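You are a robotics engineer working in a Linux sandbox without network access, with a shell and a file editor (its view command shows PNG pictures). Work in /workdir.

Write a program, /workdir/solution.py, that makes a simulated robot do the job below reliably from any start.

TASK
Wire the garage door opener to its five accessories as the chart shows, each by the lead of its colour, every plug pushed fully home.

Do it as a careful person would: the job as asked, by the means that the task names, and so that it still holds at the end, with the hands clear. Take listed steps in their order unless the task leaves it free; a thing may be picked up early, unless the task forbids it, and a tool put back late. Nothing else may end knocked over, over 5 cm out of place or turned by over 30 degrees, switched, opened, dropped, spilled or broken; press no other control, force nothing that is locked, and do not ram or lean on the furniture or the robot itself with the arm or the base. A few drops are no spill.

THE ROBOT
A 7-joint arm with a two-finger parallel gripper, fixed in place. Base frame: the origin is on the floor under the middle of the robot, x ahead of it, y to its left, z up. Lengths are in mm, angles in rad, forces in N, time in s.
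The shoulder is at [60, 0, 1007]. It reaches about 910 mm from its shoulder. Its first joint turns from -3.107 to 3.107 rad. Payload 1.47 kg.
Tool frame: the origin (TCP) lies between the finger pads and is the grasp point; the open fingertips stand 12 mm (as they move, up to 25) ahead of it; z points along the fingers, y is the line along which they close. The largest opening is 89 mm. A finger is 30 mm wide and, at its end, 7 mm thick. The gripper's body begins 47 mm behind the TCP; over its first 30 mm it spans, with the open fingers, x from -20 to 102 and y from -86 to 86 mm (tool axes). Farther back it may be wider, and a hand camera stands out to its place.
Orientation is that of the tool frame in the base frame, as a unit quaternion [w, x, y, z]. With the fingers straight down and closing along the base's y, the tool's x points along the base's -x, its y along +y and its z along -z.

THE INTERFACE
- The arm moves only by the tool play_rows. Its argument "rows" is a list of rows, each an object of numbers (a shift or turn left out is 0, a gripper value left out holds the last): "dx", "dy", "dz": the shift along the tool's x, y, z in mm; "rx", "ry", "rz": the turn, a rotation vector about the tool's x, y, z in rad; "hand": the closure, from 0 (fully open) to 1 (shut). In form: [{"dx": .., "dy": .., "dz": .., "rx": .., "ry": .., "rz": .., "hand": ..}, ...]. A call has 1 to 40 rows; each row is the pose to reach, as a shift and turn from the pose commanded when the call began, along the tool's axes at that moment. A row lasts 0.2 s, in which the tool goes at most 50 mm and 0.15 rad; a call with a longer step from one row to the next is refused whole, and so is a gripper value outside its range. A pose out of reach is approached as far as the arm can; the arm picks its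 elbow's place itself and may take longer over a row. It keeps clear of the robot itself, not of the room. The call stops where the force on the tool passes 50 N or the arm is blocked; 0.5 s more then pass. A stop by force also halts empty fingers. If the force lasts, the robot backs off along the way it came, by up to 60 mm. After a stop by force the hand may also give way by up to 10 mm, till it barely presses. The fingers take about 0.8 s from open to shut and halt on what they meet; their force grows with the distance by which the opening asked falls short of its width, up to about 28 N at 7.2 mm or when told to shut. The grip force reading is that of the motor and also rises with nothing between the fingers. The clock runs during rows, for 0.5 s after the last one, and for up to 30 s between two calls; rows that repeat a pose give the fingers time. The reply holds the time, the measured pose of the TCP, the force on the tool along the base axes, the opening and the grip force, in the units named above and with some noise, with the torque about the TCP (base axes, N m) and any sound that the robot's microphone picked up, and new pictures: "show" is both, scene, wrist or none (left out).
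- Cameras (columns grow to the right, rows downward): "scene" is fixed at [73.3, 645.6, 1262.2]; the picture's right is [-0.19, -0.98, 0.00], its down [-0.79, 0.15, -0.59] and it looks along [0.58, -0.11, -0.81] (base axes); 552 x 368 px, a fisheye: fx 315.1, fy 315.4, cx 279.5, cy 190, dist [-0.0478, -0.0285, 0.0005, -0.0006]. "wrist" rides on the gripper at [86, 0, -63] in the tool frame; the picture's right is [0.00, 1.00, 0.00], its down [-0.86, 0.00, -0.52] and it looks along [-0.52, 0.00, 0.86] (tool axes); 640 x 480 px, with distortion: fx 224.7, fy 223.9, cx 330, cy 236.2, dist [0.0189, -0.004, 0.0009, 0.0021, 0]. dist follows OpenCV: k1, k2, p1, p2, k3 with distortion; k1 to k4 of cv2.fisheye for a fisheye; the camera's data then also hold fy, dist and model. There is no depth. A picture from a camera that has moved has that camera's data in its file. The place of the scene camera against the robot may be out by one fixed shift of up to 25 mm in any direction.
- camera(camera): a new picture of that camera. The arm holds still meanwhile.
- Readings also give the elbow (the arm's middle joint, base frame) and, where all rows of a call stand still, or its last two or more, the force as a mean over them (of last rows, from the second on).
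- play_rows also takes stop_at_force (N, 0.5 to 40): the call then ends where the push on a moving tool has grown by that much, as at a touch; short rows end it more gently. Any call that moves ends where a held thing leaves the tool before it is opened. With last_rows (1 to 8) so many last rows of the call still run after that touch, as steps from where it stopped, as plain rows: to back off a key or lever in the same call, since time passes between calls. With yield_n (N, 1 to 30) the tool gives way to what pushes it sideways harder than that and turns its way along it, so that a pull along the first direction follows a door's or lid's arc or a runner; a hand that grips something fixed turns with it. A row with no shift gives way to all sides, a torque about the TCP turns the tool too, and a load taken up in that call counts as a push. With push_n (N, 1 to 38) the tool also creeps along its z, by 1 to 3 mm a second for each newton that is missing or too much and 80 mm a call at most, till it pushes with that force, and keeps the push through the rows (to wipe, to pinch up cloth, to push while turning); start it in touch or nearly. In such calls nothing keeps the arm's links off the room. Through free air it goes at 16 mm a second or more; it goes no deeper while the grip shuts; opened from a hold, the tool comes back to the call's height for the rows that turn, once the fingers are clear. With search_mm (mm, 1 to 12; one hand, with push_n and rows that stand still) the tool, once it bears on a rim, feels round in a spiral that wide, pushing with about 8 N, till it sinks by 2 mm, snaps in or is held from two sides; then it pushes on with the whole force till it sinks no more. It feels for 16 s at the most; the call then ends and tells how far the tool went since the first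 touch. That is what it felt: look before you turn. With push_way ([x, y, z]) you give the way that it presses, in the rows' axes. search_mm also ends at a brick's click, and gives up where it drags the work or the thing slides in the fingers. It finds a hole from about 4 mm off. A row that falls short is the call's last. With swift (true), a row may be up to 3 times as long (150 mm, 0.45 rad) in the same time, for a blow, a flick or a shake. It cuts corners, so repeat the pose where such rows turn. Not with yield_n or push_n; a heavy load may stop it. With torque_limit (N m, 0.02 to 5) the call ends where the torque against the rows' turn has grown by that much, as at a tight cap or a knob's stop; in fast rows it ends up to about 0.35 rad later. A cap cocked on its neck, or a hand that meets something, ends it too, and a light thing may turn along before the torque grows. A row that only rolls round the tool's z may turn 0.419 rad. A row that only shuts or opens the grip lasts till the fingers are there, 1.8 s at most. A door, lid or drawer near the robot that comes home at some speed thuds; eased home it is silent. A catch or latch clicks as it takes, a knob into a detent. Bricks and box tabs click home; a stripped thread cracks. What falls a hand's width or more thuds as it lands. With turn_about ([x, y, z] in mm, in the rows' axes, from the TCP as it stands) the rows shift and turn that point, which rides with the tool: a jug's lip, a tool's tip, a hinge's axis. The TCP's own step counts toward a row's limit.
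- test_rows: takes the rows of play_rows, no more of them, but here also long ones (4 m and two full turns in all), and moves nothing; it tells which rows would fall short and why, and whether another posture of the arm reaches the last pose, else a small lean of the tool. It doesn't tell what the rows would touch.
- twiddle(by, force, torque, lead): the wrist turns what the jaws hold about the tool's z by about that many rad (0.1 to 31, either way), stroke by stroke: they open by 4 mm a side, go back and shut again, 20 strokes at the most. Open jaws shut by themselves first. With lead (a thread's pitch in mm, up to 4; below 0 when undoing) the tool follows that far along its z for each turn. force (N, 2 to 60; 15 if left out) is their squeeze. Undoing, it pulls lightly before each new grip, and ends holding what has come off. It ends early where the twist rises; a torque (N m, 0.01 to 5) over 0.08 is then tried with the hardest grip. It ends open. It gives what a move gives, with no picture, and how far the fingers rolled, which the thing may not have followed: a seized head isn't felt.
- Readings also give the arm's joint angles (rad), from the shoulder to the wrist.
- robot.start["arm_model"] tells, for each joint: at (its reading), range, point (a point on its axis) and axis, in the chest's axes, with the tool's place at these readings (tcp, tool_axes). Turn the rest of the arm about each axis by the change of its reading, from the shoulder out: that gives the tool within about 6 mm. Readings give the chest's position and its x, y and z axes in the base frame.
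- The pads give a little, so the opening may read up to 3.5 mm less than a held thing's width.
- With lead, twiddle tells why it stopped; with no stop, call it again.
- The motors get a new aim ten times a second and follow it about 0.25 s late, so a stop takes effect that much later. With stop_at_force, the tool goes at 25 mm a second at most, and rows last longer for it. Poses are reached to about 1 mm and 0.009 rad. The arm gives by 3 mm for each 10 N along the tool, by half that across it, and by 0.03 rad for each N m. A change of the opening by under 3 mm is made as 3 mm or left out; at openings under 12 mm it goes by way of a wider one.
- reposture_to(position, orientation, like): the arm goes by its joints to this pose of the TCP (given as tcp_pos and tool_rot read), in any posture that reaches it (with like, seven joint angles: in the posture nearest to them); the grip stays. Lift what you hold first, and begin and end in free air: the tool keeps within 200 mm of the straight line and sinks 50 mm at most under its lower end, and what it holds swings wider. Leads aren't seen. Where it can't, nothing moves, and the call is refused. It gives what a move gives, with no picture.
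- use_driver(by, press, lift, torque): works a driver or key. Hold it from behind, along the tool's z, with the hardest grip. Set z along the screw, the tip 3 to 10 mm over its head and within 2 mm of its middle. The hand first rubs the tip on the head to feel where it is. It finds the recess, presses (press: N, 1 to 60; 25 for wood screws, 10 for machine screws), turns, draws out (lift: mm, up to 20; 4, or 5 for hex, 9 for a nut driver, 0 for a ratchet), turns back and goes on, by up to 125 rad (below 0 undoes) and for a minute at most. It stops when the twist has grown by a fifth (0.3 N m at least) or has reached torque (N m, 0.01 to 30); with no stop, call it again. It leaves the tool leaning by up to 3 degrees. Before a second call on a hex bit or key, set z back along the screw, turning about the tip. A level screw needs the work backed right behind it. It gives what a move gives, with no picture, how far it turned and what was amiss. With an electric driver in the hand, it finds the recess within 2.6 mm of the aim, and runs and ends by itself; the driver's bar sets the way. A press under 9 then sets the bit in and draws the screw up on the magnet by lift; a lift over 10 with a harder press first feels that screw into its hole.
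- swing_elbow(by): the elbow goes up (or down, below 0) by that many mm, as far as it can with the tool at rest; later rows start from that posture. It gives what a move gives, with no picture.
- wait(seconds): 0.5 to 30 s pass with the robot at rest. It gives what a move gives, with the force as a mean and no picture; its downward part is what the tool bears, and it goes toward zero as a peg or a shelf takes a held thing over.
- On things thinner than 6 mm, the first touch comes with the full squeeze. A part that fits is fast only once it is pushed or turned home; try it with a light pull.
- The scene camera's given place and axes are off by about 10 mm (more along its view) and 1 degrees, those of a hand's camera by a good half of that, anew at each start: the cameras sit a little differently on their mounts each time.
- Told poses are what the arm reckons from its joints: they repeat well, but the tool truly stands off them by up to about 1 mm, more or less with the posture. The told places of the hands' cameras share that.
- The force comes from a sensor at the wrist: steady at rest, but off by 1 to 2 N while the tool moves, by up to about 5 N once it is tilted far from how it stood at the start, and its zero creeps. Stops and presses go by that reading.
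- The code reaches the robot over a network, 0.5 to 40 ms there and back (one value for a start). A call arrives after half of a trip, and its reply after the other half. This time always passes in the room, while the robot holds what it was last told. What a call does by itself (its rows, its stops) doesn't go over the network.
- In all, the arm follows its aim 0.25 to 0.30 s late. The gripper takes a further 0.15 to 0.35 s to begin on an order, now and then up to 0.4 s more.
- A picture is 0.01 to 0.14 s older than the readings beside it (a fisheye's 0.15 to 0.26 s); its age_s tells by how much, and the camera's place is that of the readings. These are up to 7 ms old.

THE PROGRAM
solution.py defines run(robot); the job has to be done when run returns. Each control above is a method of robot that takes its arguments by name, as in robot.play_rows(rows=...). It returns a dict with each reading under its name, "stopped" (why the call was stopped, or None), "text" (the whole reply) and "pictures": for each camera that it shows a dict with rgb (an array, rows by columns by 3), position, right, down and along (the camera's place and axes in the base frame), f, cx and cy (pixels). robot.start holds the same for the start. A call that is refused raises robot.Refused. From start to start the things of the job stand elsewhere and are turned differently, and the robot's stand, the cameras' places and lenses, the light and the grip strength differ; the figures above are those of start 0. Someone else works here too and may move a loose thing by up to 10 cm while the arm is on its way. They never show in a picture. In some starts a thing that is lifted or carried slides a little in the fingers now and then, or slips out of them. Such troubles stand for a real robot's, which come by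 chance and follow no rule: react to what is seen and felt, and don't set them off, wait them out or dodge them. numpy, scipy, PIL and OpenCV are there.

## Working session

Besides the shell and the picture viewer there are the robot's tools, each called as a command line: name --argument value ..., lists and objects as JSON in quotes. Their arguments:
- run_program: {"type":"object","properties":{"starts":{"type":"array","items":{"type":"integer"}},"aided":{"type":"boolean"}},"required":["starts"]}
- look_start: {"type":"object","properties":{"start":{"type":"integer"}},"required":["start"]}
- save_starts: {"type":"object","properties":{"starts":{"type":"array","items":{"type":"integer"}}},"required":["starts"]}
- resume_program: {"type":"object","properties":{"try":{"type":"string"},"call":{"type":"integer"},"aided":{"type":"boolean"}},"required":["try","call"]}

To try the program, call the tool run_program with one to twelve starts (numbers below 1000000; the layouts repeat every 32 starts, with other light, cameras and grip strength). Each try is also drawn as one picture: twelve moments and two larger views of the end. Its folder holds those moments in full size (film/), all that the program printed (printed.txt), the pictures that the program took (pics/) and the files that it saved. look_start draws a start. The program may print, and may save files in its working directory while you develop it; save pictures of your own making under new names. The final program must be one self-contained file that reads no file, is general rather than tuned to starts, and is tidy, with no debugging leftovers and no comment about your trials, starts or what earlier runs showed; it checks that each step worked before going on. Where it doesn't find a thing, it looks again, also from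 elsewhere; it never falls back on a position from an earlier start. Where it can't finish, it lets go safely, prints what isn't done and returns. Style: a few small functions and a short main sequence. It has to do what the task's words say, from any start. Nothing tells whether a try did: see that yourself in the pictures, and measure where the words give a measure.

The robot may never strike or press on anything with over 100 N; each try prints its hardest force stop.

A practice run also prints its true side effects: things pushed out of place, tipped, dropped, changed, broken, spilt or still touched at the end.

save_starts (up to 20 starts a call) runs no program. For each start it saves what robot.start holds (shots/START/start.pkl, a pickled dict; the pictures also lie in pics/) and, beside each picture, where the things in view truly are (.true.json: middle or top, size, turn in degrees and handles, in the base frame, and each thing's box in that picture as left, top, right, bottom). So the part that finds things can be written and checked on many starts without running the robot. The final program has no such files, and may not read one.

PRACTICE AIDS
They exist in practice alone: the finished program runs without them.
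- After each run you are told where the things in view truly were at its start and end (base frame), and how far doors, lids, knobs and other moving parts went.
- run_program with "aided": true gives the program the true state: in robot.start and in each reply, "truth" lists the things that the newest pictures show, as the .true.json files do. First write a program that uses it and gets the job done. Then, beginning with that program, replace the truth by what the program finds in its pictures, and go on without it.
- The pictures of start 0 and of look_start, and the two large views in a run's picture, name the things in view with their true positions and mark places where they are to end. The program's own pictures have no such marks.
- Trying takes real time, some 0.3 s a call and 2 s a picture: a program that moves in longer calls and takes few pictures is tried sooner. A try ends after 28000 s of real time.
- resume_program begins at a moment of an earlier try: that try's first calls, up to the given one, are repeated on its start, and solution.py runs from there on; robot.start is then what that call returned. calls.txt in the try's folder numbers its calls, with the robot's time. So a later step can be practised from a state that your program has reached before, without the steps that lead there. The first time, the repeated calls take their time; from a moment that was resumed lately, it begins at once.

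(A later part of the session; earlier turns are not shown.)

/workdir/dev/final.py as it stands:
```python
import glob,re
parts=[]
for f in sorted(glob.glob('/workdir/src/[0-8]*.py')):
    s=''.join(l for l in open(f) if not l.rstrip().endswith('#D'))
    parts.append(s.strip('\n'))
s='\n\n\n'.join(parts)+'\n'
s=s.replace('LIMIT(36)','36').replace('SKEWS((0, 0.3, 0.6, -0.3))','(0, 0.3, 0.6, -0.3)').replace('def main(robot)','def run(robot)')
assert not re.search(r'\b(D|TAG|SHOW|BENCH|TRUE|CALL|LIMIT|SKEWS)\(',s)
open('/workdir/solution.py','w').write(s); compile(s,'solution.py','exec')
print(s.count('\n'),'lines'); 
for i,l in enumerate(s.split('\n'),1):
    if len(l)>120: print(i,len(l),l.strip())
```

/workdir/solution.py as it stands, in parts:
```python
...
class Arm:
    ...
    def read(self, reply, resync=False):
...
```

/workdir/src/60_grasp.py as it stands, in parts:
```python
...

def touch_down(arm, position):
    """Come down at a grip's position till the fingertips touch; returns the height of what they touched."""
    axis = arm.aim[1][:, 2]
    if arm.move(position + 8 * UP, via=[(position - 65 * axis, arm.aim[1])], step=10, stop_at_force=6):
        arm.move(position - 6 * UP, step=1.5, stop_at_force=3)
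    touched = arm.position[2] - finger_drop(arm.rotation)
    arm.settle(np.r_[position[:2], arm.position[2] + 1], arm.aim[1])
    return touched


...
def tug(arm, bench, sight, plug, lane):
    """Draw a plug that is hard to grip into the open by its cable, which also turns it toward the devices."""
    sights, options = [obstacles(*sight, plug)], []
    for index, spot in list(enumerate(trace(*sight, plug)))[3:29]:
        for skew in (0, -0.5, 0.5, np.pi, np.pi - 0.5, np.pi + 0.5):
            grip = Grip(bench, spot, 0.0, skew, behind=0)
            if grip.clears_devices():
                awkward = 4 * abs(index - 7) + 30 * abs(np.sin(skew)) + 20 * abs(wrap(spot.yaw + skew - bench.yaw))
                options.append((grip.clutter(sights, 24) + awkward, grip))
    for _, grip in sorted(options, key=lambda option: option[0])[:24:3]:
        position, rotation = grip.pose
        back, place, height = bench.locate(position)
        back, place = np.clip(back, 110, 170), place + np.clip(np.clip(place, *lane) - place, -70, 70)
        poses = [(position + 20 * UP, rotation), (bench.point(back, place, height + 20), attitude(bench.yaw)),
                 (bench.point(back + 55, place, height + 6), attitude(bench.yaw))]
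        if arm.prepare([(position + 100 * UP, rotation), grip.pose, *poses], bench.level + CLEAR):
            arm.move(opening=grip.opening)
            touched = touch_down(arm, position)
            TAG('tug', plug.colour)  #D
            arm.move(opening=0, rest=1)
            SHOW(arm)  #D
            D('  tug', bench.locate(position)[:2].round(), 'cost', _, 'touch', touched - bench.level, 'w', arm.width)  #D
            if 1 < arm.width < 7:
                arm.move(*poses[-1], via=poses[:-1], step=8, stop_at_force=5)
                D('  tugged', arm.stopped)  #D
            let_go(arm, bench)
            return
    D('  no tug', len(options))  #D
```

```bash
cd /workdir && sed -n 720,1120p solution.py
```

```text
    def offset(self):
        """From the plug's middle to the socket's axis."""
        return np.linalg.norm(self.frame[1:] @ (self.socket - self.arm.position - self.arm.rotation @ self.held))

    @property
    def push(self):
        """The force on the plug: ahead, to the left and up."""
        return self.frame @ (self.tare - self.arm.force)

    @property
    def snapped(self):
        return self.arm.sounds[self.mark:][-1:] == ["snap"]

    def shift(self, ahead, left=0.0, up=0.0):
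        self.arm.move(self.arm.aim[0] + [ahead, left, up] @ self.frame, step=1.5, rest=2)

    def advance(self, force, gap):
        """Go in till the plug snaps home or this force or gap is reached. Side loads would jam it, so they go first."""
        waited = False
        for _ in range(30):
            ahead, *aside = self.push
            if self.snapped or ahead > force or self.gap < gap:
                break
            waited = ahead > 8 and np.linalg.norm(aside) > 2.5 and not waited
            self.shift(0 if waited else 5 if ahead < 2 else 2.5, *np.clip(aside, -5, 5) * -0.3)

    def ease(self):
        self.arm.move(self.arm.position + self.lag, self.rotation, step=3, rest=2)

    def search(self):
        """Feel for the hole from its rim, then set the tool straight again about the plug's front."""
        self.ease()
        self.arm.move(rest=2, push_n=10, search_mm=6, push_way=(self.rotation.T @ self.frame[0]).tolist())
        self.arm.aim = self.arm.position, self.arm.rotation
        front = self.held + self.rotation.T @ self.frame[0] * BODY / 2
        self.arm.move(self.arm.position + (self.arm.rotation - self.rotation) @ front, self.rotation, rest=2)

    def caught(self):
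        """Whether the tip is in the hole: it then resists a shift to either side."""
        self.ease()
        self.shift(0, 2.5)
        left = self.push[1]
        self.shift(0, -5)
        right = self.push[1]
        self.shift(0, 2.5)
        return left - right > 2.2

    def finish(self):
        """Follow a snap with a firm push, and take the load off the plug. Tells whether it has snapped home."""
        if self.snapped:
            self.shift(np.clip((16 - self.push[0]) / 4, 1.5, 4))
        self.ease()
        return self.snapped


def press_pose(bench, socket):
    """The pose that has the fingertips' leading edge a little behind a plug that sits loosely in this socket."""
    rotation = attitude(bench.yaw, TILT)
    return socket - (BODY + 15) * bench.ahead - 2 * UP - rotation @ FINGER_EDGE, rotation


def press(arm, bench, socket):
    """Push a plug that sits in its socket home from behind, with the fingers round its sleeve. Returns its state."""
    position, rotation = press_pose(bench, socket)
    held = FINGER_EDGE + rotation.T @ (BODY / 2 * bench.ahead + 2 * UP)
    if not any(arm.move(position, rotation, opening=OPENING, step=10, stop_at_force=6) for _ in range(2)):
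        return LOOSE
    arm.move(opening=SLEEVE, rest=2)
    mating = Mating(arm, bench, socket, held, 15)
    mating.advance(39, -3)
    firm, gap = mating.push[0] > 20, mating.gap
    return HOME if mating.finish() or firm and gap < 0.3 else LOOSE


def rear_rise(view, bench, centre):
    """How much higher than expected the lower rear edge of a held plug shows against the bright bench."""
    rises, sides = np.arange(14, -12, -0.25), np.linspace(3.5, 6, 6)
    column = centre - BODY / 2 * bench.ahead + (rises[:, None, None] - THICK / 2) * UP
    left, right = (np.median(view.sample(view.grey, column + side * sides[:, None] * bench.left), 1)
                   for side in (1, -1))
    light = np.minimum(left, right)
    bright = (light > np.median(light[:14]) + 0.35) & (rises < 12)
    return rises[bright.argmax()] - 1.4 if bright.any() else 0.0


def level_plug(arm, bench, view, held):
    """Tilt the tool if the held plug points down. Returns its middle in the tool frame; None if it sits badly."""
    centre = arm.aim[0] + arm.aim[1] @ held
    rise = rear_rise(view, bench, view.tcp + view.tool @ held)
    if rise > 2.5:
        pitch = min(0.045 * rise, 0.4)
        held, rotation = held + arm.aim[1].T @ UP * pitch * BODY / 2, arm.aim[1] @ turn([0, -pitch, 0])
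        arm.move(centre - rotation @ held, rotation, step=10, rest=2, stop_at_force=8)
    return None if rise < -4.5 or arm.stopped else held


def insert(arm, bench, name, held):
    """Push the plug that is held before a socket into it. Returns its state there, or None if it didn't go in."""
    socket, tip = bench.sockets[name], TIP[COLOURS[name]]
    view = arm.look(bench.mount)
    hole = find_hole(view, name, socket, bench.yaw, 3)
    if hole is not None:
        socket = socket + (hole - socket) @ bench.left * bench.left
    held = level_plug(arm, bench, view, held)
    if held is None:
        return None
    mating = Mating(arm, bench, socket, held, tip + 3)
    mating.advance(11, tip - 3)
    mating.advance(2, 6)
    if not mating.snapped and mating.push[0] < 1.5:  # it has met nothing, so it has slid back in the fingers
        return None
    if not mating.snapped and mating.gap > tip - 3:
        mating.search()
        if not mating.snapped and (mating.offset > 3.5 or mating.gap > tip - 2 and not mating.caught()):
            return None
    mating.advance(36, -3)
    if mating.finish():
        return HOME
    if not mating.caught():
        return None
    arm.move(opening=OPENING, rest=1)
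    return press(arm, bench, socket)


# ---- Picking plugs up ----

def look_down(arm, bench, back, place):
    """A sight of the bench from above: the view and its colours."""
    position = arm.kinematics.nearer(bench.point(back, place, 220), 600)
    arm.prepare([(position, attitude(bench.yaw, -0.15))], bench.level + CLEAR)
    view = arm.look(bench.mount)
    return view, paint(view, bench)


def feel_bench(arm, bench):
    """Touch the bench where it is bare, to learn its height."""
    view, shares = look_down(arm, bench, 120, 0)
    spots = [Plug(None, bench.point(back, place, 0), bench.yaw)
             for back in range(80, 201, 20) for place in range(-120, 161, 20)]
    footprint = strip(-40, 30, range(-34, 35, 2), 0)
    spot = max(spots, key=lambda spot: view.sample(shares["wood"], spot.points(footprint)).sum())
    grip = Grip(bench, spot, TILT)
    if arm.prepare([raised(grip.pose, bench.level + 100), grip.pose], bench.level + CLEAR):
        for _ in range(2):
            bench.feel(touch_down(arm, Grip(bench, spot, TILT).position))
        arm.move(*raised(arm.aim, bench.level + CLEAR))


def overview(arm, bench, colour, count):
    """Look from place after place till count loose plugs of a colour show. Returns the best sight and its plugs."""
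    middle, found = np.mean([SOCKETS[name][0] for name in CHART[colour]]), []
    for back, side in ((60, 0), (170, 0), (100, 170), (100, -170), (200, 90), (200, -90)):
        sight = look_down(arm, bench, back, middle + side)
        plugs = find_plugs(*sight, colour, bench, bench.point(back + 60, middle + side, 0), 260)
        found.append((sight, [plug for plug in plugs if plug.score > 0.42][:count]))
        if sum(plug.score > 0.55 for plug in plugs) >= count:
            break
    return max(found, key=lambda option: sum(plug.score for plug in option[1]))


def approach(arm, bench, plug, target, height):
    """Go above a plug in a posture that also reaches the target. Returns the grip that allows it, or None."""
    toward = np.copysign(1, wrap(bench.yaw - plug.yaw))
    for skew, tilt in itertools.product((0, 0.3, 0.6, -0.3), (TILT, 0.4)):
        grip = Grip(bench, plug, tilt, skew * toward)
        above = grip.position + 100 * UP - max(0, 60 - bench.locate(grip.position)[0]) * bench.ahead, grip.rotation
        poses = route(bench, grip.pose, grip.rotation.T @ (plug.centre - grip.position), target, tilt, height)
        poses.append((poses[-1][0] + STANDOFF * bench.ahead, poses[-1][1]))
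        if grip.clears_devices() and arm.prepare([above, grip.pose, *poses], bench.level + CLEAR):
            return grip
    return None


def look_closely(arm, bench, plug):
    """The sight from above a plug, and the plug as it shows there; None if it has gone."""
    view = arm.look(bench.mount)
    shares = paint(view, bench)
    seen = find_plugs(view, shares, plug.colour, bench, plug.centre, 12)
    seen = [near for near in seen if near.ahead @ plug.ahead > 0.95]
    if seen and seen[0].score > min(0.6, plug.score):
        return (view, shares), seen[0]
    own = shares[plug.colour]
    return (view, shares), plug if refine(view, own, own - shares["wood"], plug).score > 0.1 else None


def pick(arm, bench, sight, plug, target, height):
    """Grip a plug for carrying it to the target. Returns its middle in the tool frame and the grip, or None."""
    grip = approach(arm, bench, plug, target, height)
    close, plug = look_closely(arm, bench, plug) if grip else (None, None)
    if plug is None:
        return None
    grip = Grip(bench, plug, grip.tilt, grip.skew)
    entry = choose_entry([sight, close], plug, grip)
    if not take(arm, bench, plug, grip, entry):
        let_go(arm, bench)
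        return None
    held = arm.rotation.T @ (np.r_[plug.centre[:2], bench.level + THICK / 2] - arm.position) * [1, 0, 1]
    if entry.any() and abs(entry @ plug.left) < 1:  # back out from under the cable that the fingers have pushed along
        arm.move(arm.aim[0] + entry + UP, step=5, stop_at_force=6)
    return held, grip


def park(arm, bench, sight, plug, spot, height=35):
    """Carry a plug at this height to a spot and lay it down. Tells whether it could be gripped."""
    hold = pick(arm, bench, sight, plug, spot, height)
    if hold:
        lay_down(arm, bench, hold[0], spot, hold[1].tilt, height)
    return bool(hold)


# ---- Parting hooked leads ----

def find_hook(arm, bench, colours):
    """Two neighbouring leads are hooked if each lies on the other once. If so, returns for each its plug next
    to the other lead and its far plug; the lead that is on top near the plugs comes first."""
    place = np.mean([SOCKETS[name][0] for colour in colours for name in CHART[colour]])
    sight = look_down(arm, bench, 120, place)
    seen = [find_plugs(*sight, colour, bench, bench.point(150, place, 0), 260)[:2] for colour in colours]
    leads = [sorted([plug for plug in plugs if plug.score > 0.5], key=lambda plug: side * plug.centre @ bench.left)
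             for plugs, side in zip(seen, (1, -1))]
    if min(map(len, leads)) < 2:
        return None
    lines = [centre_line(*sight, lead[0]) for lead in leads]
    depths = covered(sight[0], *lines), covered(sight[0], *lines[::-1])
    return None if None in depths else leads if depths[0] > depths[1] else leads[::-1]


def between(bench, plugs):
    """A spot between a lead's two plugs: ahead of them where there is room, else behind them."""
    middle, ahead = np.mean([(plug.centre, plug.ahead) for plug in plugs], 0)
    centre = middle + 50 * ahead * (1 if bench.locate(middle)[0] > 115 else -1)
    return centre, np.arctan2(ahead[1], ahead[0])


def unhook(arm, bench, colours):
    """Part two hooked leads: the near plug of each goes in between the other's plugs, then each goes back."""
    hook = find_hook(arm, bench, colours)
    if hook is None:
        return
    outward = [(lead[0], Plug(lead[0].colour, *between(bench, other))) for lead, other in zip(hook, hook[::-1])]
    for expected, spot in outward + [move[::-1] for move in outward]:
        spot = Plug(spot.colour, spot.centre - max(0, 65 - bench.locate(spot.centre)[0]) * bench.ahead, spot.yaw)
        for _ in range(2):
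            sight = look_down(arm, bench, 120, bench.locate(expected.centre)[1])
            plugs = find_plugs(*sight, expected.colour, bench, expected.centre, 36)
            plugs = [plug for plug in plugs if plug.score > 0.42]
            if plugs and park(arm, bench, sight, min(plugs, key=expected.distance), spot, 50):
                break
        else:
            return


# ---- Wiring and checking ----

def connect(arm, bench, sight, plug, name, filled):
    """One attempt to bring a plug home in a socket; if that fails, it is laid down. Tells whether it went in."""
    second = any(socket in filled for socket in CHART[plug.colour])
    height = 110 if second else 75
    target = Plug(plug.colour, bench.sockets[name] - (STANDOFF + BODY / 2) * bench.ahead, bench.yaw)
    hold = pick(arm, bench, sight, plug, target, height)
    if hold is None:
        return False
    held, grip = hold
    poses = route(bench, arm.aim, held, target, grip.tilt, height)
    if abs(grip.skew) < 0.5 and carry(arm, poses):  # more skew than that shifts the plug in the fingers
        state = insert(arm, bench, name, held)
        if state:
            filled[name] = state
            let_go(arm, bench)
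            if state == LOOSE:
                check(arm, bench, name, filled)
            return name in filled
        arm.move(*poses[-1], step=10, stop_at_force=30)
    if arm.width < 3:
        let_go(arm, bench)
    else:
        place = bench.locate(plug.centre)[1]
        lane = LANES[plug.colour] if second else (place - 30, place + 30)
        lay_down(arm, bench, held, clear_spot(sight, bench, plug, lane), grip.tilt, height)
    return False


def fill(arm, bench, name, filled):
    """Plug one end of a lead into a socket, and leave its other end in its lane. filled maps sockets to states.

    Of two loose plugs, the one on the socket's side goes in; a spare that lies before the socket is parked first.
    """
    colour, place, parkings, misses = COLOURS[name], SOCKETS[name][0], 0, 0
    lane, side = LANES[colour], np.sign(sum(place - SOCKETS[socket][0] for socket in CHART[colour]))
    for _ in range(12):
        loose = sum(socket not in filled for socket in CHART[colour])
        if not loose or name in filled and parkings > 3:
            return
        sight, plugs = overview(arm, bench, colour, loose)
        if not plugs:
            return
        outward = side * sum(plug.left for plug in plugs)
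        plugs.sort(key=lambda plug: -plug.centre @ outward)
        spare = bench.locate(plugs[-1].centre)[1]
        if name in filled and lane[0] - 6 < spare < lane[1] + 6:
            return
        parking = name in filled or len(plugs) == 2 and abs(spare - place) < 36 and parkings < 3
        plug = plugs[-1 if parking else 0]
        parkings += parking
        if misses == 2:
            tug(arm, bench, sight, plug, lane)
            misses = 0
        elif (park(arm, bench, sight, plug, clear_spot(sight, bench, plug, lane)) if parking
              else connect(arm, bench, sight, plug, name, filled)):
            misses = 0
        else:
            misses += 1


def inspect(arm, bench, name):
    """The gap between the front and the body of the plug that shows in a socket; None if there is none."""
    colour, home = COLOURS[name], bench.sockets[name] - BODY / 2 * bench.ahead
    arm.prepare([(bench.point(45, SOCKETS[name][0], 170), attitude(bench.yaw, 0.1))], bench.level + CLEAR)
    view = arm.look(bench.mount)
    shares = paint(view, bench)
    plug = refine(view, shares[colour], shares[colour] - shares["wood"], Plug(colour, home, bench.yaw))
    gap, aside, _ = bench.locate(plug.centre) - bench.locate(home)
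    return gap if plug.score > 0.4 and abs(aside) < 7 and gap < 20 else None


def withdraw(arm, bench, name):
    """Pull a plug out of its socket and lay it down. The grip is low, as such a plug may hang by its tip."""
    sight = look_down(arm, bench, 60, SOCKETS[name][0])
    plug = Plug(COLOURS[name], bench.point(BODY / 2 + 3, SOCKETS[name][0], THICK / 2), bench.yaw)
    grip, spot = Grip(bench, plug, TILT), clear_spot(sight, bench, plug, LANES[plug.colour])
    held, position = grip.rotation.T @ (plug.centre - grip.position), grip.position + (SOCKET_HEIGHT - THICK) * UP
    poses = [(position + shift, grip.rotation) for shift in (90 * UP - 20 * bench.ahead, 0, -STANDOFF * bench.ahead)]
    if arm.prepare(poses + route(bench, poses[-1], held, spot, TILT, 60), bench.level + CLEAR):
        arm.move(*poses[1], opening=OPENING, step=10, stop_at_force=6)
        arm.move(opening=0, rest=1)
        if abs(arm.width - THICK) < 2.5 and arm.move(*poses[2], step=4, stop_at_force=40):
            lay_down(arm, bench, held, spot, TILT, 60)
        else:
            let_go(arm, bench)


def secure(arm, bench, name):
    """Press the plug in a socket home; if it won't go, take it out again. Returns the state that the pressing left."""
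    position, rotation = press_pose(bench, bench.sockets[name])
    poses = [(position + 90 * UP - 20 * bench.ahead, rotation), (position + 15 * bench.ahead, rotation)]
    for _ in range(2):
        if arm.prepare(poses, bench.level + CLEAR):
            arm.move(opening=OPENING)
            state = press(arm, bench, bench.sockets[name])
            let_go(arm, bench)
            if state == HOME:
                return HOME
    withdraw(arm, bench, name)
    return LOOSE


def check(arm, bench, name, filled, doubt=False):
    """Look at a socket, secure its plug if that is doubtful, and bring filled up to date."""
    gap = inspect(arm, bench, name)
    if gap is not None and (doubt or gap > 3.3 or filled.get(name) != HOME):
        filled[name] = secure(arm, bench, name)
        gap = inspect(arm, bench, name)
    if gap is None:
        filled.pop(name, None)


def wire(arm, bench, filled):
    """Part hooked leads, then go through all sockets and check them, till all plugs are home."""
    for neighbours in zip(LANES, list(LANES)[1:]):
        unhook(arm, bench, neighbours)
    for _ in range(4):
        for name in ORDER:
            fill(arm, bench, name, filled)
        popped, arm.sounds = "pop" in arm.sounds, []
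        for name in sorted(SOCKETS, key=SOCKETS.get):
            check(arm, bench, name, filled, popped)
        if all(filled.get(name) == HOME for name in SOCKETS) and "pop" not in arm.sounds:
            return


def run(robot):
    arm, bench, filled = Arm(robot), None, {}
    try:
        bench = survey(arm)
        if bench is None:
            print("The opener and its accessories were not found.")
        else:
            arm.move(opening=OPENING)
            feel_bench(arm, bench)
            wire(arm, bench, filled)
    except robot.Refused as refusal:
        print("The robot refused a move:", refusal)
        if bench:
            let_go(arm, bench)
    missing = [f"{name} ({filled.get(name, 'empty')})" for name in SOCKETS if filled.get(name) != HOME]
    print("Not done: " + ", ".join(missing) if missing else "All ten plugs are home.")
```

```bash
cd /workdir && sed -n 165,180p src/60_grasp.py && python3 - <<'E'
p='src/60_grasp.py'
s=open(p).read()
s=s.replace("            touched = touch_down(arm, position)\n","            touch_down(arm, position)\n")
s=s.replace("'cost', _, 'touch', touched - bench.level, 'w', arm.width)","'cost', _, 'w', arm.width)")
open(p,'w').write(s)
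E
python3 dev/final.py && grep -n "touch_down" solution.py && python3 -m pyflakes solution.py; python3 -c "import ast;ast.parse(open('solution.py').read())"; cp solution.py dev/final_v1.py; md5sum solution.py
```

```text
        back, place, height = bench.locate(position)
        back, place = np.clip(back, 110, 170), place + np.clip(np.clip(place, *lane) - place, -70, 70)
        poses = [(position + 20 * UP, rotation), (bench.point(back, place, height + 20), attitude(bench.yaw)),
                 (bench.point(back + 55, place, height + 6), attitude(bench.yaw))]
        if arm.prepare([(position + 100 * UP, rotation), grip.pose, *poses], bench.level + CLEAR):
            arm.move(opening=grip.opening)
            touched = touch_down(arm, position)
            TAG('tug', plug.colour)  #D
            arm.move(opening=0, rest=1)
            SHOW(arm)  #D
            D('  tug', bench.locate(position)[:2].round(), 'cost', _, 'touch', touched - bench.level, 'w', arm.width)  #D
            if 1 < arm.width < 7:
                arm.move(*poses[-1], via=poses[:-1], step=8, stop_at_force=5)
                D('  tugged', arm.stopped)  #D
            let_go(arm, bench)
            return
1115 lines
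608:def touch_down(arm, position):
627:        touched = touch_down(arm, position + entry)
694:            touch_down(arm, position)
864:            bench.feel(touch_down(arm, Grip(bench, spot, TILT).position))
d38b329beaaaab8ea8afed7752d28ad4  solution.py
python3.13: No module named pyflakes
```

run_program --starts '[200,201,202,203,204,205,206,207,208,209,210,211]'

```text
start 200: the program ran to its end; ended at 969 s after 481 calls; force stops 0; side effects: none; picture: runs/019_start200/film.png
truly, at the start (base frame, mm): yellow lead middle [370.0, 461.0, 742.0]; yellow plug middle [478.0, 466.0, 747.0], turned -73.0 degrees; yellow plug middle [463.0, 516.0, 747.0], turned -73.0 degrees; blue lead middle [401.0, 241.0, 743.0]; blue plug middle [505.0, 216.0, 747.0], turned -118.0 degrees; blue plug middle [481.0, 170.0, 747.0], turned -118.0 degrees; white lead middle [482.0, 351.0, 743.0]; white plug middle [569.0, 290.0, 747.0], turned -111.0 degrees; white plug middle [588.0, 338.0, 747.0], turned -111.0 degrees; red lead middle [482.0, 216.0, 750.0]; red plug middle [583.0, 176.0, 747.0], turned -125.0 degrees; red plug middle [553.0, 134.0, 747.0], turned -125.0 degrees; green lead middle [428.0, -47.0, 743.0]; green plug middle [535.0, -53.0, 747.0], turned -107.0 degrees; green plug middle [520.0, -102.0, 747.0], turned -107.0 degrees
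truly, at the end (base frame, mm): yellow lead middle [527.0, 396.0, 765.0]; yellow plug middle [622.0, 290.0, 790.0], turned -90.0 degrees; yellow plug middle [622.0, 500.0, 790.0], turned -90.0 degrees; blue lead middle [531.0, 127.0, 764.0]; blue plug middle [621.0, 245.0, 790.0], turned -89.0 degrees; blue plug middle [621.0, 10.0, 790.0], turned -90.0 degrees; white lead middle [527.0, 300.0, 763.0]; white plug middle [622.0, 200.0, 790.0], turned -90.0 degrees; white plug middle [622.0, 400.0, 790.0], turned -90.0 degrees; red lead middle [531.0, 34.0, 765.0]; red plug middle [620.0, 155.0, 790.0], turned -90.0 degrees; red plug middle [620.0, -87.0, 790.0], turned -91.0 degrees; green lead middle [541.0, -35.0, 776.0]; green plug middle [622.0, 110.0, 790.0], turned -90.0 degrees; green plug middle [622.0, -178.0, 790.0], turned -91.0 degrees; wiring chart middle [956.0, 483.0, 873.0], turned -82.0 degrees
All ten plugs are home.

start 201: the program ran to its end; ended at 834 s after 434 calls; force stops 0; side effects: none; picture: runs/019_start201/film.png
truly, at the start (base frame, mm): yellow lead middle [-85.0, 469.0, 739.0]; yellow plug middle [20.0, 492.0, 747.0], turned -64.0 degrees; yellow plug middle [-3.0, 538.0, 747.0], turned -64.0 degrees; blue lead middle [175.0, 428.0, 743.0]; blue plug middle [271.0, 477.0, 747.0], turned -77.0 degrees; blue plug middle [282.0, 426.0, 747.0], turned -77.0 degrees; white lead middle [34.0, 550.0, 745.0]; white plug middle [147.0, 542.0, 747.0], turned -78.0 degrees; white plug middle [136.0, 593.0, 747.0], turned -78.0 degrees; red lead middle [290.0, 231.0, 743.0]; red plug middle [380.0, 287.0, 747.0], turned -73.0 degrees; red plug middle [395.0, 237.0, 747.0], turned -73.0 degrees; green lead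 middle [353.0, 122.0, 743.0]; green plug middle [442.0, 183.0, 747.0], turned -69.0 degrees; green plug middle [460.0, 134.0, 747.0], turned -69.0 degrees
truly, at the end (base frame, mm): yellow lead middle [125.0, 548.0, 767.0]; yellow plug middle [270.0, 539.0, 790.0], turned -45.0 degrees; yellow plug middle [121.0, 687.0, 790.0], turned -45.0 degrees; blue lead middle [321.0, 361.0, 762.0]; blue plug middle [301.0, 507.0, 790.0], turned -45.0 degrees; blue plug middle [467.0, 341.0, 789.0], turned -46.0 degrees; white lead middle [191.0, 477.0, 763.0]; white plug middle [333.0, 475.0, 789.0], turned -45.0 degrees; white plug middle [192.0, 616.0, 790.0], turned -44.0 degrees; red lead middle [389.0, 296.0, 761.0]; red plug middle [364.0, 442.0, 790.0], turned -44.0 degrees; red plug middle [535.0, 271.0, 790.0], turned -46.0 degrees; green lead middle [444.0, 254.0, 771.0]; green plug middle [397.0, 411.0, 790.0], turned -45.0 degrees; green plug middle [601.0, 208.0, 790.0], turned -45.0 degrees
All ten plugs are home.

start 202: the program ran to its end; ended at 1143 s after 568 calls; force stops 0; side effects: none; picture: runs/019_start202/film.png
truly, at the start (base frame, mm): yellow lead middle [-7.0, 543.0, 743.0]; yellow plug middle [80.0, 606.0, 747.0], turned -40.0 degrees; yellow plug middle [40.0, 639.0, 747.0], turned -40.0 degrees; blue lead middle [237.0, 350.0, 744.0]; blue plug middle [226.0, 457.0, 747.0], turned -8.0 degrees; blue plug middle [277.0, 450.0, 747.0], turned -8.0 degrees; white lead middle [116.0, 409.0, 743.0]; white plug middle [165.0, 504.0, 747.0], turned -13.0 degrees; white plug middle [115.0, 516.0, 747.0], turned -13.0 degrees; red lead middle [248.0, 284.0, 743.0]; red plug middle [304.0, 373.0, 747.0], turned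 -46.0 degrees; red plug middle [339.0, 336.0, 747.0], turned -46.0 degrees; green lead middle [381.0, 151.0, 743.0]; green plug middle [464.0, 220.0, 747.0], turned -64.0 degrees; green plug middle [486.0, 173.0, 747.0], turned -64.0 degrees
truly, at the end (base frame, mm): yellow lead middle [128.0, 547.0, 765.0]; yellow plug middle [270.0, 539.0, 790.0], turned -45.0 degrees; yellow plug middle [121.0, 687.0, 790.0], turned -45.0 degrees; blue lead middle [321.0, 360.0, 762.0]; blue plug middle [301.0, 507.0, 790.0], turned -44.0 degrees; blue plug middle [468.0, 341.0, 790.0], turned -45.0 degrees; white lead middle [195.0, 479.0, 763.0]; white plug middle [333.0, 475.0, 790.0], turned -45.0 degrees; white plug middle [192.0, 616.0, 790.0], turned -44.0 degrees; red lead middle [388.0, 296.0, 762.0]; red plug middle [364.0, 442.0, 790.0], turned -44.0 degrees; red plug middle [535.0, 271.0, 790.0], turned -46.0 degrees; green lead middle [443.0, 254.0, 771.0]; green plug middle [397.0, 412.0, 790.0], turned -45.0 degrees; green plug middle [601.0, 208.0, 790.0], turned -46.0 degrees; wiring chart middle [407.0, 938.0, 873.0], turned -61.0 degrees
All ten plugs are home.

start 203: the program ran to its end; ended at 1090 s after 535 calls; force stops 0; side effects: none; picture: runs/019_start203/film.png
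truly, at the start (base frame, mm): yellow lead middle [396.0, 467.0, 743.0]; yellow plug middle [503.0, 454.0, 747.0], turned -83.0 degrees; yellow plug middle [496.0, 505.0, 747.0], turned -83.0 degrees; blue lead middle [410.0, 71.0, 744.0]; blue plug middle [503.0, 123.0, 747.0], turned -74.0 degrees; blue plug middle [518.0, 73.0, 748.0], turned -77.0 degrees; white lead middle [396.0, 306.0, 743.0]; white plug middle [499.0, 278.0, 747.0], turned -91.0 degrees; white plug middle [500.0, 330.0, 747.0], turned -91.0 degrees; red lead middle [411.0, -2.0, 744.0]; red plug middle [515.0, 11.0, 747.0], turned -96.0 degrees; red plug middle [510.0, -41.0, 747.0], turned -96.0 degrees; green lead middle [389.0, -156.0, 743.0]; green plug middle [474.0, -89.0, 747.0], turned -65.0 degrees; green plug middle [495.0, -136.0, 747.0], turned -65.0 degrees
truly, at the end (base frame, mm): yellow lead middle [477.0, 345.0, 764.0]; yellow plug middle [572.0, 240.0, 789.0], turned -90.0 degrees; yellow plug middle [572.0, 450.0, 790.0], turned -89.0 degrees; blue lead middle [482.0, 77.0, 762.0]; blue plug middle [571.0, 195.0, 790.0], turned -89.0 degrees; blue plug middle [571.0, -40.0, 790.0], turned -90.0 degrees; white lead middle [477.0, 251.0, 763.0]; white plug middle [571.0, 150.0, 790.0], turned -91.0 degrees; white plug middle [571.0, 350.0, 790.0], turned -89.0 degrees; red lead middle [484.0, -16.0, 761.0]; red plug middle [570.0, 105.0, 790.0], turned -90.0 degrees; red plug middle [570.0, -137.0, 790.0], turned -90.0 degrees; green lead middle [493.0, -84.0, 771.0]; green plug middle [572.0, 60.0, 790.0], turned -90.0 degrees; green plug middle [572.0, -228.0, 790.0], turned -91.0 degrees; wiring chart middle [853.0, 385.0, 873.0], turned -80.0 degrees
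All ten plugs are home.

start 204: the program ran to its end; ended at 1060 s after 522 calls; force stops 0; side effects: none; picture: runs/019_start204/film.png
truly, at the start (base frame, mm): yellow lead middle [94.0, 511.0, 744.0]; yellow plug middle [173.0, 585.0, 747.0], turned -33.0 degrees; yellow plug middle [129.0, 612.0, 747.0], turned -32.0 degrees; blue lead middle [321.0, 275.0, 743.0]; blue plug middle [357.0, 376.0, 747.0], turned -34.0 degrees; blue plug middle [400.0, 347.0, 747.0], turned -34.0 degrees; white lead middle [136.0, 429.0, 743.0]; white plug middle [237.0, 482.0, 747.0], turned -50.0 degrees; white plug middle [194.0, 505.0, 748.0], turned -57.0 degrees; red lead middle [329.0, 204.0, 744.0]; red plug middle [399.0, 283.0, 748.0], turned -57.0 degrees; red plug middle [430.0, 238.0, 747.0], turned -57.0 degrees; green lead middle [435.0, 114.0, 743.0]; green plug middle [500.0, 200.0, 747.0], turned -51.0 degrees; green plug middle [533.0, 160.0, 747.0], turned -51.0 degrees
truly, at the end (base frame, mm): yellow lead middle [164.0, 511.0, 764.0]; yellow plug middle [305.0, 503.0, 789.0], turned -45.0 degrees; yellow plug middle [157.0, 652.0, 790.0], turned -45.0 degrees; blue lead middle [357.0, 325.0, 762.0]; blue plug middle [337.0, 471.0, 790.0], turned -44.0 degrees; white lead middle [231.0, 443.0, 762.0]; white plug middle [369.0, 439.0, 790.0], turned -46.0 degrees; white plug middle [227.0, 580.0, 790.0], turned -44.0 degrees; wiring chart middle [401.0, 807.0, 873.0], turned -27.0 degrees
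All ten plugs are home.

start 205: the program ran to its end; ended at 800 s after 427 calls; force stops 0; side effects: none; picture: runs/019_start205/film.png
truly, at the start (base frame, mm): yellow lead middle [393.0, 465.0, 743.0]; yellow plug middle [501.0, 454.0, 747.0], turned -84.0 degrees; yellow plug middle [494.0, 506.0, 747.0], turned -82.0 degrees; blue lead middle [395.0, 244.0, 743.0]; blue plug middle [496.0, 278.0, 747.0], turned -84.0 degrees; blue plug middle [501.0, 227.0, 747.0], turned -85.0 degrees; white lead middle [389.0, 420.0, 745.0]; white plug middle [468.0, 349.0, 747.0], turned -116.0 degrees; white plug middle [495.0, 393.0, 748.0], turned -118.0 degrees; red lead middle [422.0, 127.0, 743.0]; red plug middle [526.0, 110.0, 747.0], turned -113.0 degrees; red plug middle [505.0, 63.0, 747.0], turned -114.0 degrees; green lead middle [374.0, -184.0, 743.0]; green plug middle [442.0, -101.0, 747.0], turned -53.0 degrees; green plug middle [473.0, -143.0, 747.0], turned -54.0 degrees
truly, at the end (base frame, mm): yellow lead middle [477.0, 396.0, 764.0]; yellow plug middle [572.0, 290.0, 790.0], turned -90.0 degrees; yellow plug middle [572.0, 500.0, 790.0], turned -89.0 degrees; blue lead middle [482.0, 128.0, 762.0]; blue plug middle [571.0, 245.0, 790.0], turned -90.0 degrees; blue plug middle [571.0, 10.0, 790.0], turned -90.0 degrees; white lead middle [476.0, 301.0, 763.0]; white plug middle [571.0, 200.0, 790.0], turned -91.0 degrees; white plug middle [571.0, 400.0, 790.0], turned -89.0 degrees; red lead middle [484.0, 34.0, 761.0]; red plug middle [570.0, 155.0, 790.0], turned -89.0 degrees; red plug middle [570.0, -87.0, 790.0], turned -90.0 degrees; green lead middle [493.0, -34.0, 771.0]; green plug middle [572.0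, 110.0, 790.0], turned -90.0 degrees; green plug middle [572.0, -178.0, 790.0], turned -91.0 degrees; wiring chart middle [942.0, 543.0, 873.0], turned -76.0 degrees
All ten plugs are home.

start 206: the program ran to its end; ended at 872 s after 440 calls; force stops 0; side effects: none; picture: runs/019_start206/film.png
truly, at the start (base frame, mm): yellow lead middle [-4.0, 476.0, 741.0]; yellow plug middle [73.0, 552.0, 748.0], turned -32.0 degrees; yellow plug middle [28.0, 578.0, 747.0], turned -32.0 degrees; blue lead middle [210.0, 354.0, 743.0]; blue plug middle [265.0, 446.0, 747.0], turned -45.0 degrees; blue plug middle [302.0, 409.0, 747.0], turned -45.0 degrees; white lead middle [99.0, 551.0, 743.0]; white plug middle [206.0, 551.0, 747.0], turned -76.0 degrees; white plug middle [193.0, 601.0, 747.0], turned -76.0 degrees; red lead middle [310.0, 267.0, 743.0]; red plug middle [329.0, 371.0, 747.0], turned -24.0 degrees; red plug middle [376.0, 350.0, 747.0], turned -24.0 degrees; green lead middle [431.0, 235.0, 743.0]; green plug middle [472.0, 335.0, 747.0], turned -36.0 degrees; green plug middle [514.0, 304.0, 747.0], turned -36.0 degrees
truly, at the end (base frame, mm): yellow lead middle [162.0, 584.0, 766.0]; yellow plug middle [305.0, 574.0, 790.0], turned -45.0 degrees; yellow plug middle [157.0, 723.0, 790.0], turned -45.0 degrees; blue lead middle [357.0, 395.0, 761.0]; blue plug middle [337.0, 541.0, 790.0], turned -43.0 degrees; blue plug middle [503.0, 376.0, 790.0], turned -46.0 degrees; white lead middle [229.0, 516.0, 763.0]; white plug middle [368.0, 510.0, 790.0], turned -46.0 degrees; white plug middle [227.0, 652.0, 790.0], turned -45.0 degrees; red lead middle [423.0, 331.0, 761.0]; red plug middle [399.0, 477.0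, 790.0], turned -45.0 degrees; red plug middle [570.0, 306.0, 789.0], turned -46.0 degrees; green lead middle [479.0, 290.0, 771.0]; green plug middle [432.0, 447.0, 790.0], turned -45.0 degrees; green plug middle [636.0, 244.0, 790.0], turned -46.0 degrees; wiring chart middle [227.0, 984.0, 873.0], turned -24.0 degrees
All ten plugs are home.

start 207: the program ran to its end; ended at 1974 s after 932 calls; force stops 0; side effects: none; picture: runs/019_start207/film.png
truly, at the start (base frame, mm): yellow lead middle [18.0, 561.0, 743.0]; yellow plug middle [124.0, 578.0, 747.0], turned -67.0 degrees; yellow plug middle [104.0, 626.0, 747.0], turned -67.0 degrees; blue lead middle [200.0, 369.0, 744.0]; blue plug middle [278.0, 455.0, 748.0], turned -50.0 degrees; blue plug middle [288.0, 408.0, 747.0], turned -48.0 degrees; white lead middle [264.0, 413.0, 744.0]; white plug middle [308.0, 509.0, 747.0], turned -7.0 degrees; white plug middle [255.0, 521.0, 747.0], turned -12.0 degrees; red lead middle [342.0, 342.0, 745.0]; red plug middle [352.0, 447.0, 747.0], turned -19.0 degrees; red plug middle [400.0, 430.0, 747.0], turned -21.0 degrees; green lead middle [518.0, 171.0, 743.0]; green plug middle [569.0, 266.0, 747.0], turned -42.0 degrees; green plug middle [607.0, 231.0, 747.0], turned -42.0 degrees
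truly, at the end (base frame, mm): yellow lead middle [164.0, 583.0, 762.0]; yellow plug middle [305.0, 574.0, 790.0], turned -45.0 degrees; yellow plug middle [157.0, 722.0, 790.0], turned -44.0 degrees; blue lead middle [355.0, 407.0, 766.0]; blue plug middle [337.0, 541.0, 790.0], turned -44.0 degrees; blue plug middle [503.0, 376.0, 790.0], turned -46.0 degrees; white lead middle [244.0, 506.0, 761.0]; white plug middle [368.0, 510.0, 790.0], turned -45.0 degrees; white plug middle [227.0, 651.0, 790.0], turned -43.0 degrees; red lead middle [418.0, 335.0, 763.0]; red plug middle [398.0, 477.0, 789.0], turned -45.0 degrees; red plug middle [570.0, 306.0, 790.0], turned -45.0 degrees; green lead middle [478.0, 289.0, 776.0]; green plug middle [433.0, 447.0, 790.0], turned -45.0 degrees; green plug middle [636.0, 244.0, 790.0], turned -45.0 degrees; wiring chart middle [429.0, 1026.0, 873.0], turned -50.0 degrees
All ten plugs are home.

start 208: the program ran to its end; ended at 1218 s after 595 calls; force stops 0; side effects: none; picture: runs/019_start208/film.png
truly, at the start (base frame, mm): yellow lead middle [72.0, 519.0, 743.0]; yellow plug middle [140.0, 603.0, 748.0], turned -26.0 degrees; yellow plug middle [93.0, 625.0, 747.0], turned -25.0 degrees; blue lead middle [181.0, 334.0, 744.0]; blue plug middle [261.0, 409.0, 747.0], turned -60.0 degrees; blue plug middle [282.0, 362.0, 747.0], turned -61.0 degrees; white lead middle [144.0, 459.0, 744.0]; white plug middle [249.0, 489.0, 747.0], turned -59.0 degrees; white plug middle [219.0, 532.0, 747.0], turned -62.0 degrees; red lead middle [237.0, 250.0, 743.0]; red plug middle [323.0, 310.0, 747.0], turned -70.0 degrees; red plug middle [342.0, 261.0, 747.0], turned -70.0 degrees; green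 lead middle [328.0, 141.0, 743.0]; green plug middle [392.0, 228.0, 747.0], turned -50.0 degrees; green plug middle [425.0, 188.0, 747.0], turned -50.0 degrees
truly, at the end (base frame, mm): yellow lead middle [128.0, 546.0, 764.0]; yellow plug middle [269.0, 538.0, 789.0], turned -45.0 degrees; yellow plug middle [121.0, 687.0, 790.0], turned -45.0 degrees; blue lead middle [321.0, 360.0, 762.0]; blue plug middle [302.0, 506.0, 790.0], turned -44.0 degrees; blue plug middle [468.0, 341.0, 790.0], turned -45.0 degrees; white lead middle [195.0, 479.0, 762.0]; white plug middle [333.0, 475.0, 790.0], turned -46.0 degrees; white plug middle [192.0, 616.0, 790.0], turned -44.0 degrees; red lead middle [388.0, 296.0, 761.0]; red plug middle [364.0, 442.0, 790.0], turned -44.0 degrees; red plug middle [534.0, 271.0, 790.0], turned -47.0 degrees; green lead middle [443.0, 254.0, 771.0]; green plug middle [397.0, 412.0, 790.0], turned -45.0 degrees; green plug middle [601.0, 208.0, 790.0], turned -46.0 degrees; wiring chart middle [407.0, 921.0, 873.0], turned -46.0 degrees
All ten plugs are home.

start 209: the program ran to its end; ended at 1105 s after 534 calls; force stops 0; side effects: none; picture: runs/019_start209/film.png
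truly, at the start (base frame, mm): yellow lead middle [422.0, 538.0, 743.0]; yellow plug middle [526.0, 511.0, 747.0], turned -90.0 degrees; yellow plug middle [527.0, 563.0, 747.0], turned -90.0 degrees; blue lead middle [430.0, 287.0, 743.0]; blue plug middle [540.0, 280.0, 747.0], turned -115.0 degrees; blue plug middle [519.0, 233.0, 747.0], turned -115.0 degrees; white lead middle [374.0, 368.0, 742.0]; white plug middle [448.0, 291.0, 747.0], turned -122.0 degrees; white plug middle [476.0, 335.0, 747.0], turned -122.0 degrees; red lead middle [481.0, 130.0, 743.0]; red plug middle [579.0, 169.0, 747.0], turned -82.0 degrees; red plug middle [585.0, 118.0, 747.0], turned -83.0 degrees; green lead middle [426.0, -72.0, 743.0]; green plug middle [529.0, -103.0, 747.0], turned -121.0 degrees; green plug middle [503.0, -148.0, 747.0], turned -121.0 degrees
truly, at the end (base frame, mm): yellow lead middle [527.0, 397.0, 764.0]; yellow plug middle [622.0, 290.0, 789.0], turned -90.0 degrees; yellow plug middle [622.0, 500.0, 790.0], turned -90.0 degrees; blue lead middle [532.0, 126.0, 762.0]; blue plug middle [621.0, 245.0, 790.0], turned -89.0 degrees; blue plug middle [621.0, 10.0, 790.0], turned -91.0 degrees; white lead middle [527.0, 303.0, 762.0]; white plug middle [621.0, 200.0, 790.0], turned -91.0 degrees; white plug middle [621.0, 400.0, 790.0], turned -89.0 degrees; red lead middle [533.0, 26.0, 760.0]; red plug middle [619.0, 154.0, 789.0], turned -89.0 degrees; green lead middle [543.0, -34.0, 772.0]; green plug middle [622.0, 110.0, 790.0], turned -90.0 degrees; wiring chart middle [908.0, 445.0, 873.0], turned -69.0 degrees
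All ten plugs are home.

start 210: the program ran to its end; ended at 908 s after 461 calls; force stops 0; side effects: none; picture: runs/019_start210/film.png
truly, at the start (base frame, mm): yellow lead middle [4.0, 611.0, 743.0]; yellow plug middle [112.0, 614.0, 747.0], turned -75.0 degrees; yellow plug middle [98.0, 664.0, 747.0], turned -75.0 degrees; blue lead middle [259.0, 345.0, 743.0]; blue plug middle [307.0, 441.0, 747.0], turned -36.0 degrees; blue plug middle [344.0, 408.0, 747.0], turned -41.0 degrees; white lead middle [140.0, 389.0, 743.0]; white plug middle [219.0, 464.0, 747.0], turned -36.0 degrees; white plug middle [173.0, 490.0, 747.0], turned -27.0 degrees; red lead middle [333.0, 234.0, 743.0]; red plug middle [343.0, 340.0, 747.0], turned -19.0 degrees; red plug middle [392.0, 321.0, 747.0], turned -20.0 degrees; green lead middle [422.0, 195.0, 744.0]; green plug middle [479.0, 286.0, 747.0], turned -45.0 degrees; green plug middle [515.0, 248.0, 747.0], turned -47.0 degrees
truly, at the end (base frame, mm): yellow lead middle [164.0, 511.0, 765.0]; yellow plug middle [305.0, 503.0, 790.0], turned -45.0 degrees; yellow plug middle [157.0, 652.0, 790.0], turned -45.0 degrees; blue lead middle [356.0, 325.0, 762.0]; blue plug middle [337.0, 471.0, 790.0], turned -44.0 degrees; blue plug middle [503.0, 305.0, 790.0], turned -45.0 degrees; white lead middle [231.0, 443.0, 763.0]; white plug middle [369.0, 440.0, 790.0], turned -45.0 degrees; white plug middle [227.0, 581.0, 790.0], turned -44.0 degrees; red lead middle [424.0, 260.0, 761.0]; red plug middle [399.0, 406.0, 790.0], turned -45.0 degrees; red plug middle [570.0, 235.0, 790.0], turned -46.0 degrees; green lead middle [479.0, 219.0, 772.0]; green plug middle [433.0, 376.0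, 790.0], turned -45.0 degrees; green plug middle [636.0, 173.0, 790.0], turned -46.0 degrees; wiring chart middle [378.0, 950.0, 873.0], turned -65.0 degrees
All ten plugs are home.

start 211: the program ran to its end; ended at 947 s after 478 calls; force stops 0; side effects: none; picture: runs/019_start211/film.png
truly, at the start (base frame, mm): yellow lead middle [48.0, 539.0, 743.0]; yellow plug middle [128.0, 612.0, 747.0], turned -31.0 degrees; yellow plug middle [84.0, 640.0, 747.0], turned -33.0 degrees; blue lead middle [298.0, 360.0, 743.0]; blue plug middle [351.0, 453.0, 747.0], turned -44.0 degrees; blue plug middle [389.0, 417.0, 747.0], turned -44.0 degrees; white lead middle [126.0, 491.0, 744.0]; white plug middle [233.0, 514.0, 747.0], turned -61.0 degrees; white plug middle [206.0, 560.0, 747.0], turned -65.0 degrees; red lead middle [271.0, 274.0, 744.0]; red plug middle [330.0, 362.0, 747.0], turned -48.0 degrees; red plug middle [365.0, 323.0, 747.0], turned -49.0 degrees; green lead middle [494.0, 188.0, 743.0]; green plug middle [580.0, 253.0, 747.0], turned -67.0 degrees; green plug middle [600.0, 205.0, 747.0], turned -67.0 degrees
truly, at the end (base frame, mm): yellow lead middle [164.0, 581.0, 765.0]; yellow plug middle [305.0, 574.0, 790.0], turned -44.0 degrees; yellow plug middle [157.0, 722.0, 790.0], turned -44.0 degrees; blue lead middle [356.0, 396.0, 762.0]; blue plug middle [337.0, 542.0, 790.0], turned -44.0 degrees; blue plug middle [503.0, 376.0, 790.0], turned -45.0 degrees; white lead middle [230.0, 514.0, 763.0]; white plug middle [368.0, 510.0, 790.0], turned -45.0 degrees; white plug middle [227.0, 651.0, 790.0], turned -44.0 degrees; red lead middle [423.0, 331.0, 760.0]; red plug middle [399.0, 477.0, 789.0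], turned -45.0 degrees; red plug middle [569.0, 306.0, 789.0], turned -47.0 degrees; green lead middle [478.0, 290.0, 771.0]; green plug middle [432.0, 447.0, 790.0], turned -45.0 degrees; green plug middle [635.0, 243.0, 790.0], turned -46.0 degrees; wiring chart middle [305.0, 1065.0, 873.0], turned -41.0 degrees
All ten plugs are home.
```

View /workdir/runs/019_start204/film.png

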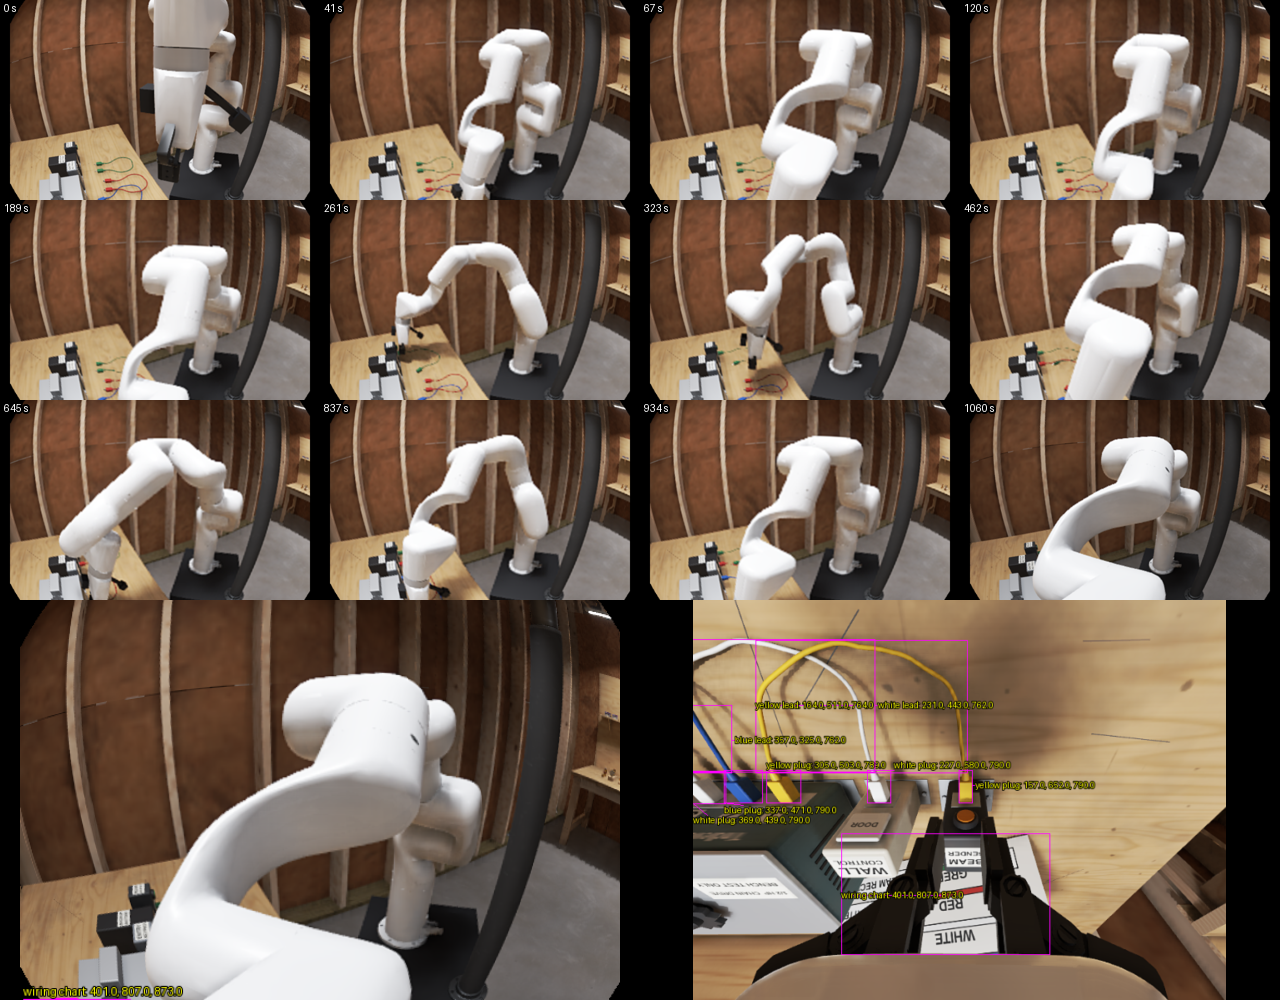

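```bash
cd /workdir && md5sum solution.py dev/final_v1.py && ls runs/019_start204 runs/019_start204/film && ls runs/019_start204/pics | tail -24 && for d in runs/019_*; do echo $d snaps $(grep -c -i snap $d/calls.txt) pops $(grep -c -i -w pop $d/calls.txt) thud $(grep -c -i thud $d/calls.txt); done; tail -5 runs/019_start204/calls.txt | cut -c1-200
```

```text
d38b329beaaaab8ea8afed7752d28ad4  solution.py
d38b329beaaaab8ea8afed7752d28ad4  dev/final_v1.py
runs/019_start204:
calls.txt
film
film.png
pics
printed.txt
solution.py

runs/019_start204/film:
00_0s.png
01_41s.png
02_67s.png
03_120s.png
04_189s.png
05_261s.png
06_323s.png
07_462s.png
08_645s.png
09_837s.png
10_934s.png
11_1060s.png
523_wrist.json
523_wrist.png
531_wrist.json
531_wrist.png
552_wrist.json
552_wrist.png
554_wrist.json
554_wrist.png
556_wrist.json
556_wrist.png
560_wrist.json
560_wrist.png
562_wrist.json
562_wrist.png
565_wrist.json
565_wrist.png
567_wrist.json
567_wrist.png
569_wrist.json
569_wrist.png
573_wrist.json
573_wrist.png
575_wrist.json
575_wrist.png
runs/019_start200 snaps 0 pops 0 thud 0
runs/019_start201 snaps 0 pops 0 thud 0
runs/019_start202 snaps 0 pops 0 thud 0
runs/019_start203 snaps 0 pops 0 thud 0
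runs/019_start204 snaps 0 pops 0 thud 0
runs/019_start205 snaps 0 pops 0 thud 0
runs/019_start206 snaps 0 pops 0 thud 0
runs/019_start207 snaps 0 pops 0 thud 0
runs/019_start208 snaps 0 pops 0 thud 0
runs/019_start209 snaps 0 pops 0 thud 0
runs/019_start210 snaps 0 pops 0 thud 0
runs/019_start211 snaps 0 pops 0 thud 0
518 1055.6 s reposture_to
519 1057.0 s play_rows
520 1057.7 s play_rows
521 1059.4 s play_rows
522 1060.2 s play_rows
```

```bash
cd /workdir && cat > dev/last.py <<'E'
import sys, glob, cv2, numpy as np
rows=[]
for d in sys.argv[1:]:
    fs=sorted(glob.glob(f'runs/{d}/pics/*_wrist.png'), key=lambda f:int(f.split('/')[-1].split('_')[0]))[-10:]
    ims=[cv2.resize(cv2.imread(f)[160:300,260:400],None,fx=2,fy=2,interpolation=cv2.INTER_CUBIC) for f in fs]
    for im,f in zip(ims,fs): cv2.putText(im,d[-3:]+':'+f.split('/')[-1][:3],(4,16),0,0.5,(0,0,255),1)
    rows+= [np.hstack(ims[:5]),np.hstack(ims[5:])]
cv2.imwrite('dev/last.png',np.vstack(rows))
E
python3 dev/last.py 019_start204 019_start209
```

```text
(no output)
```

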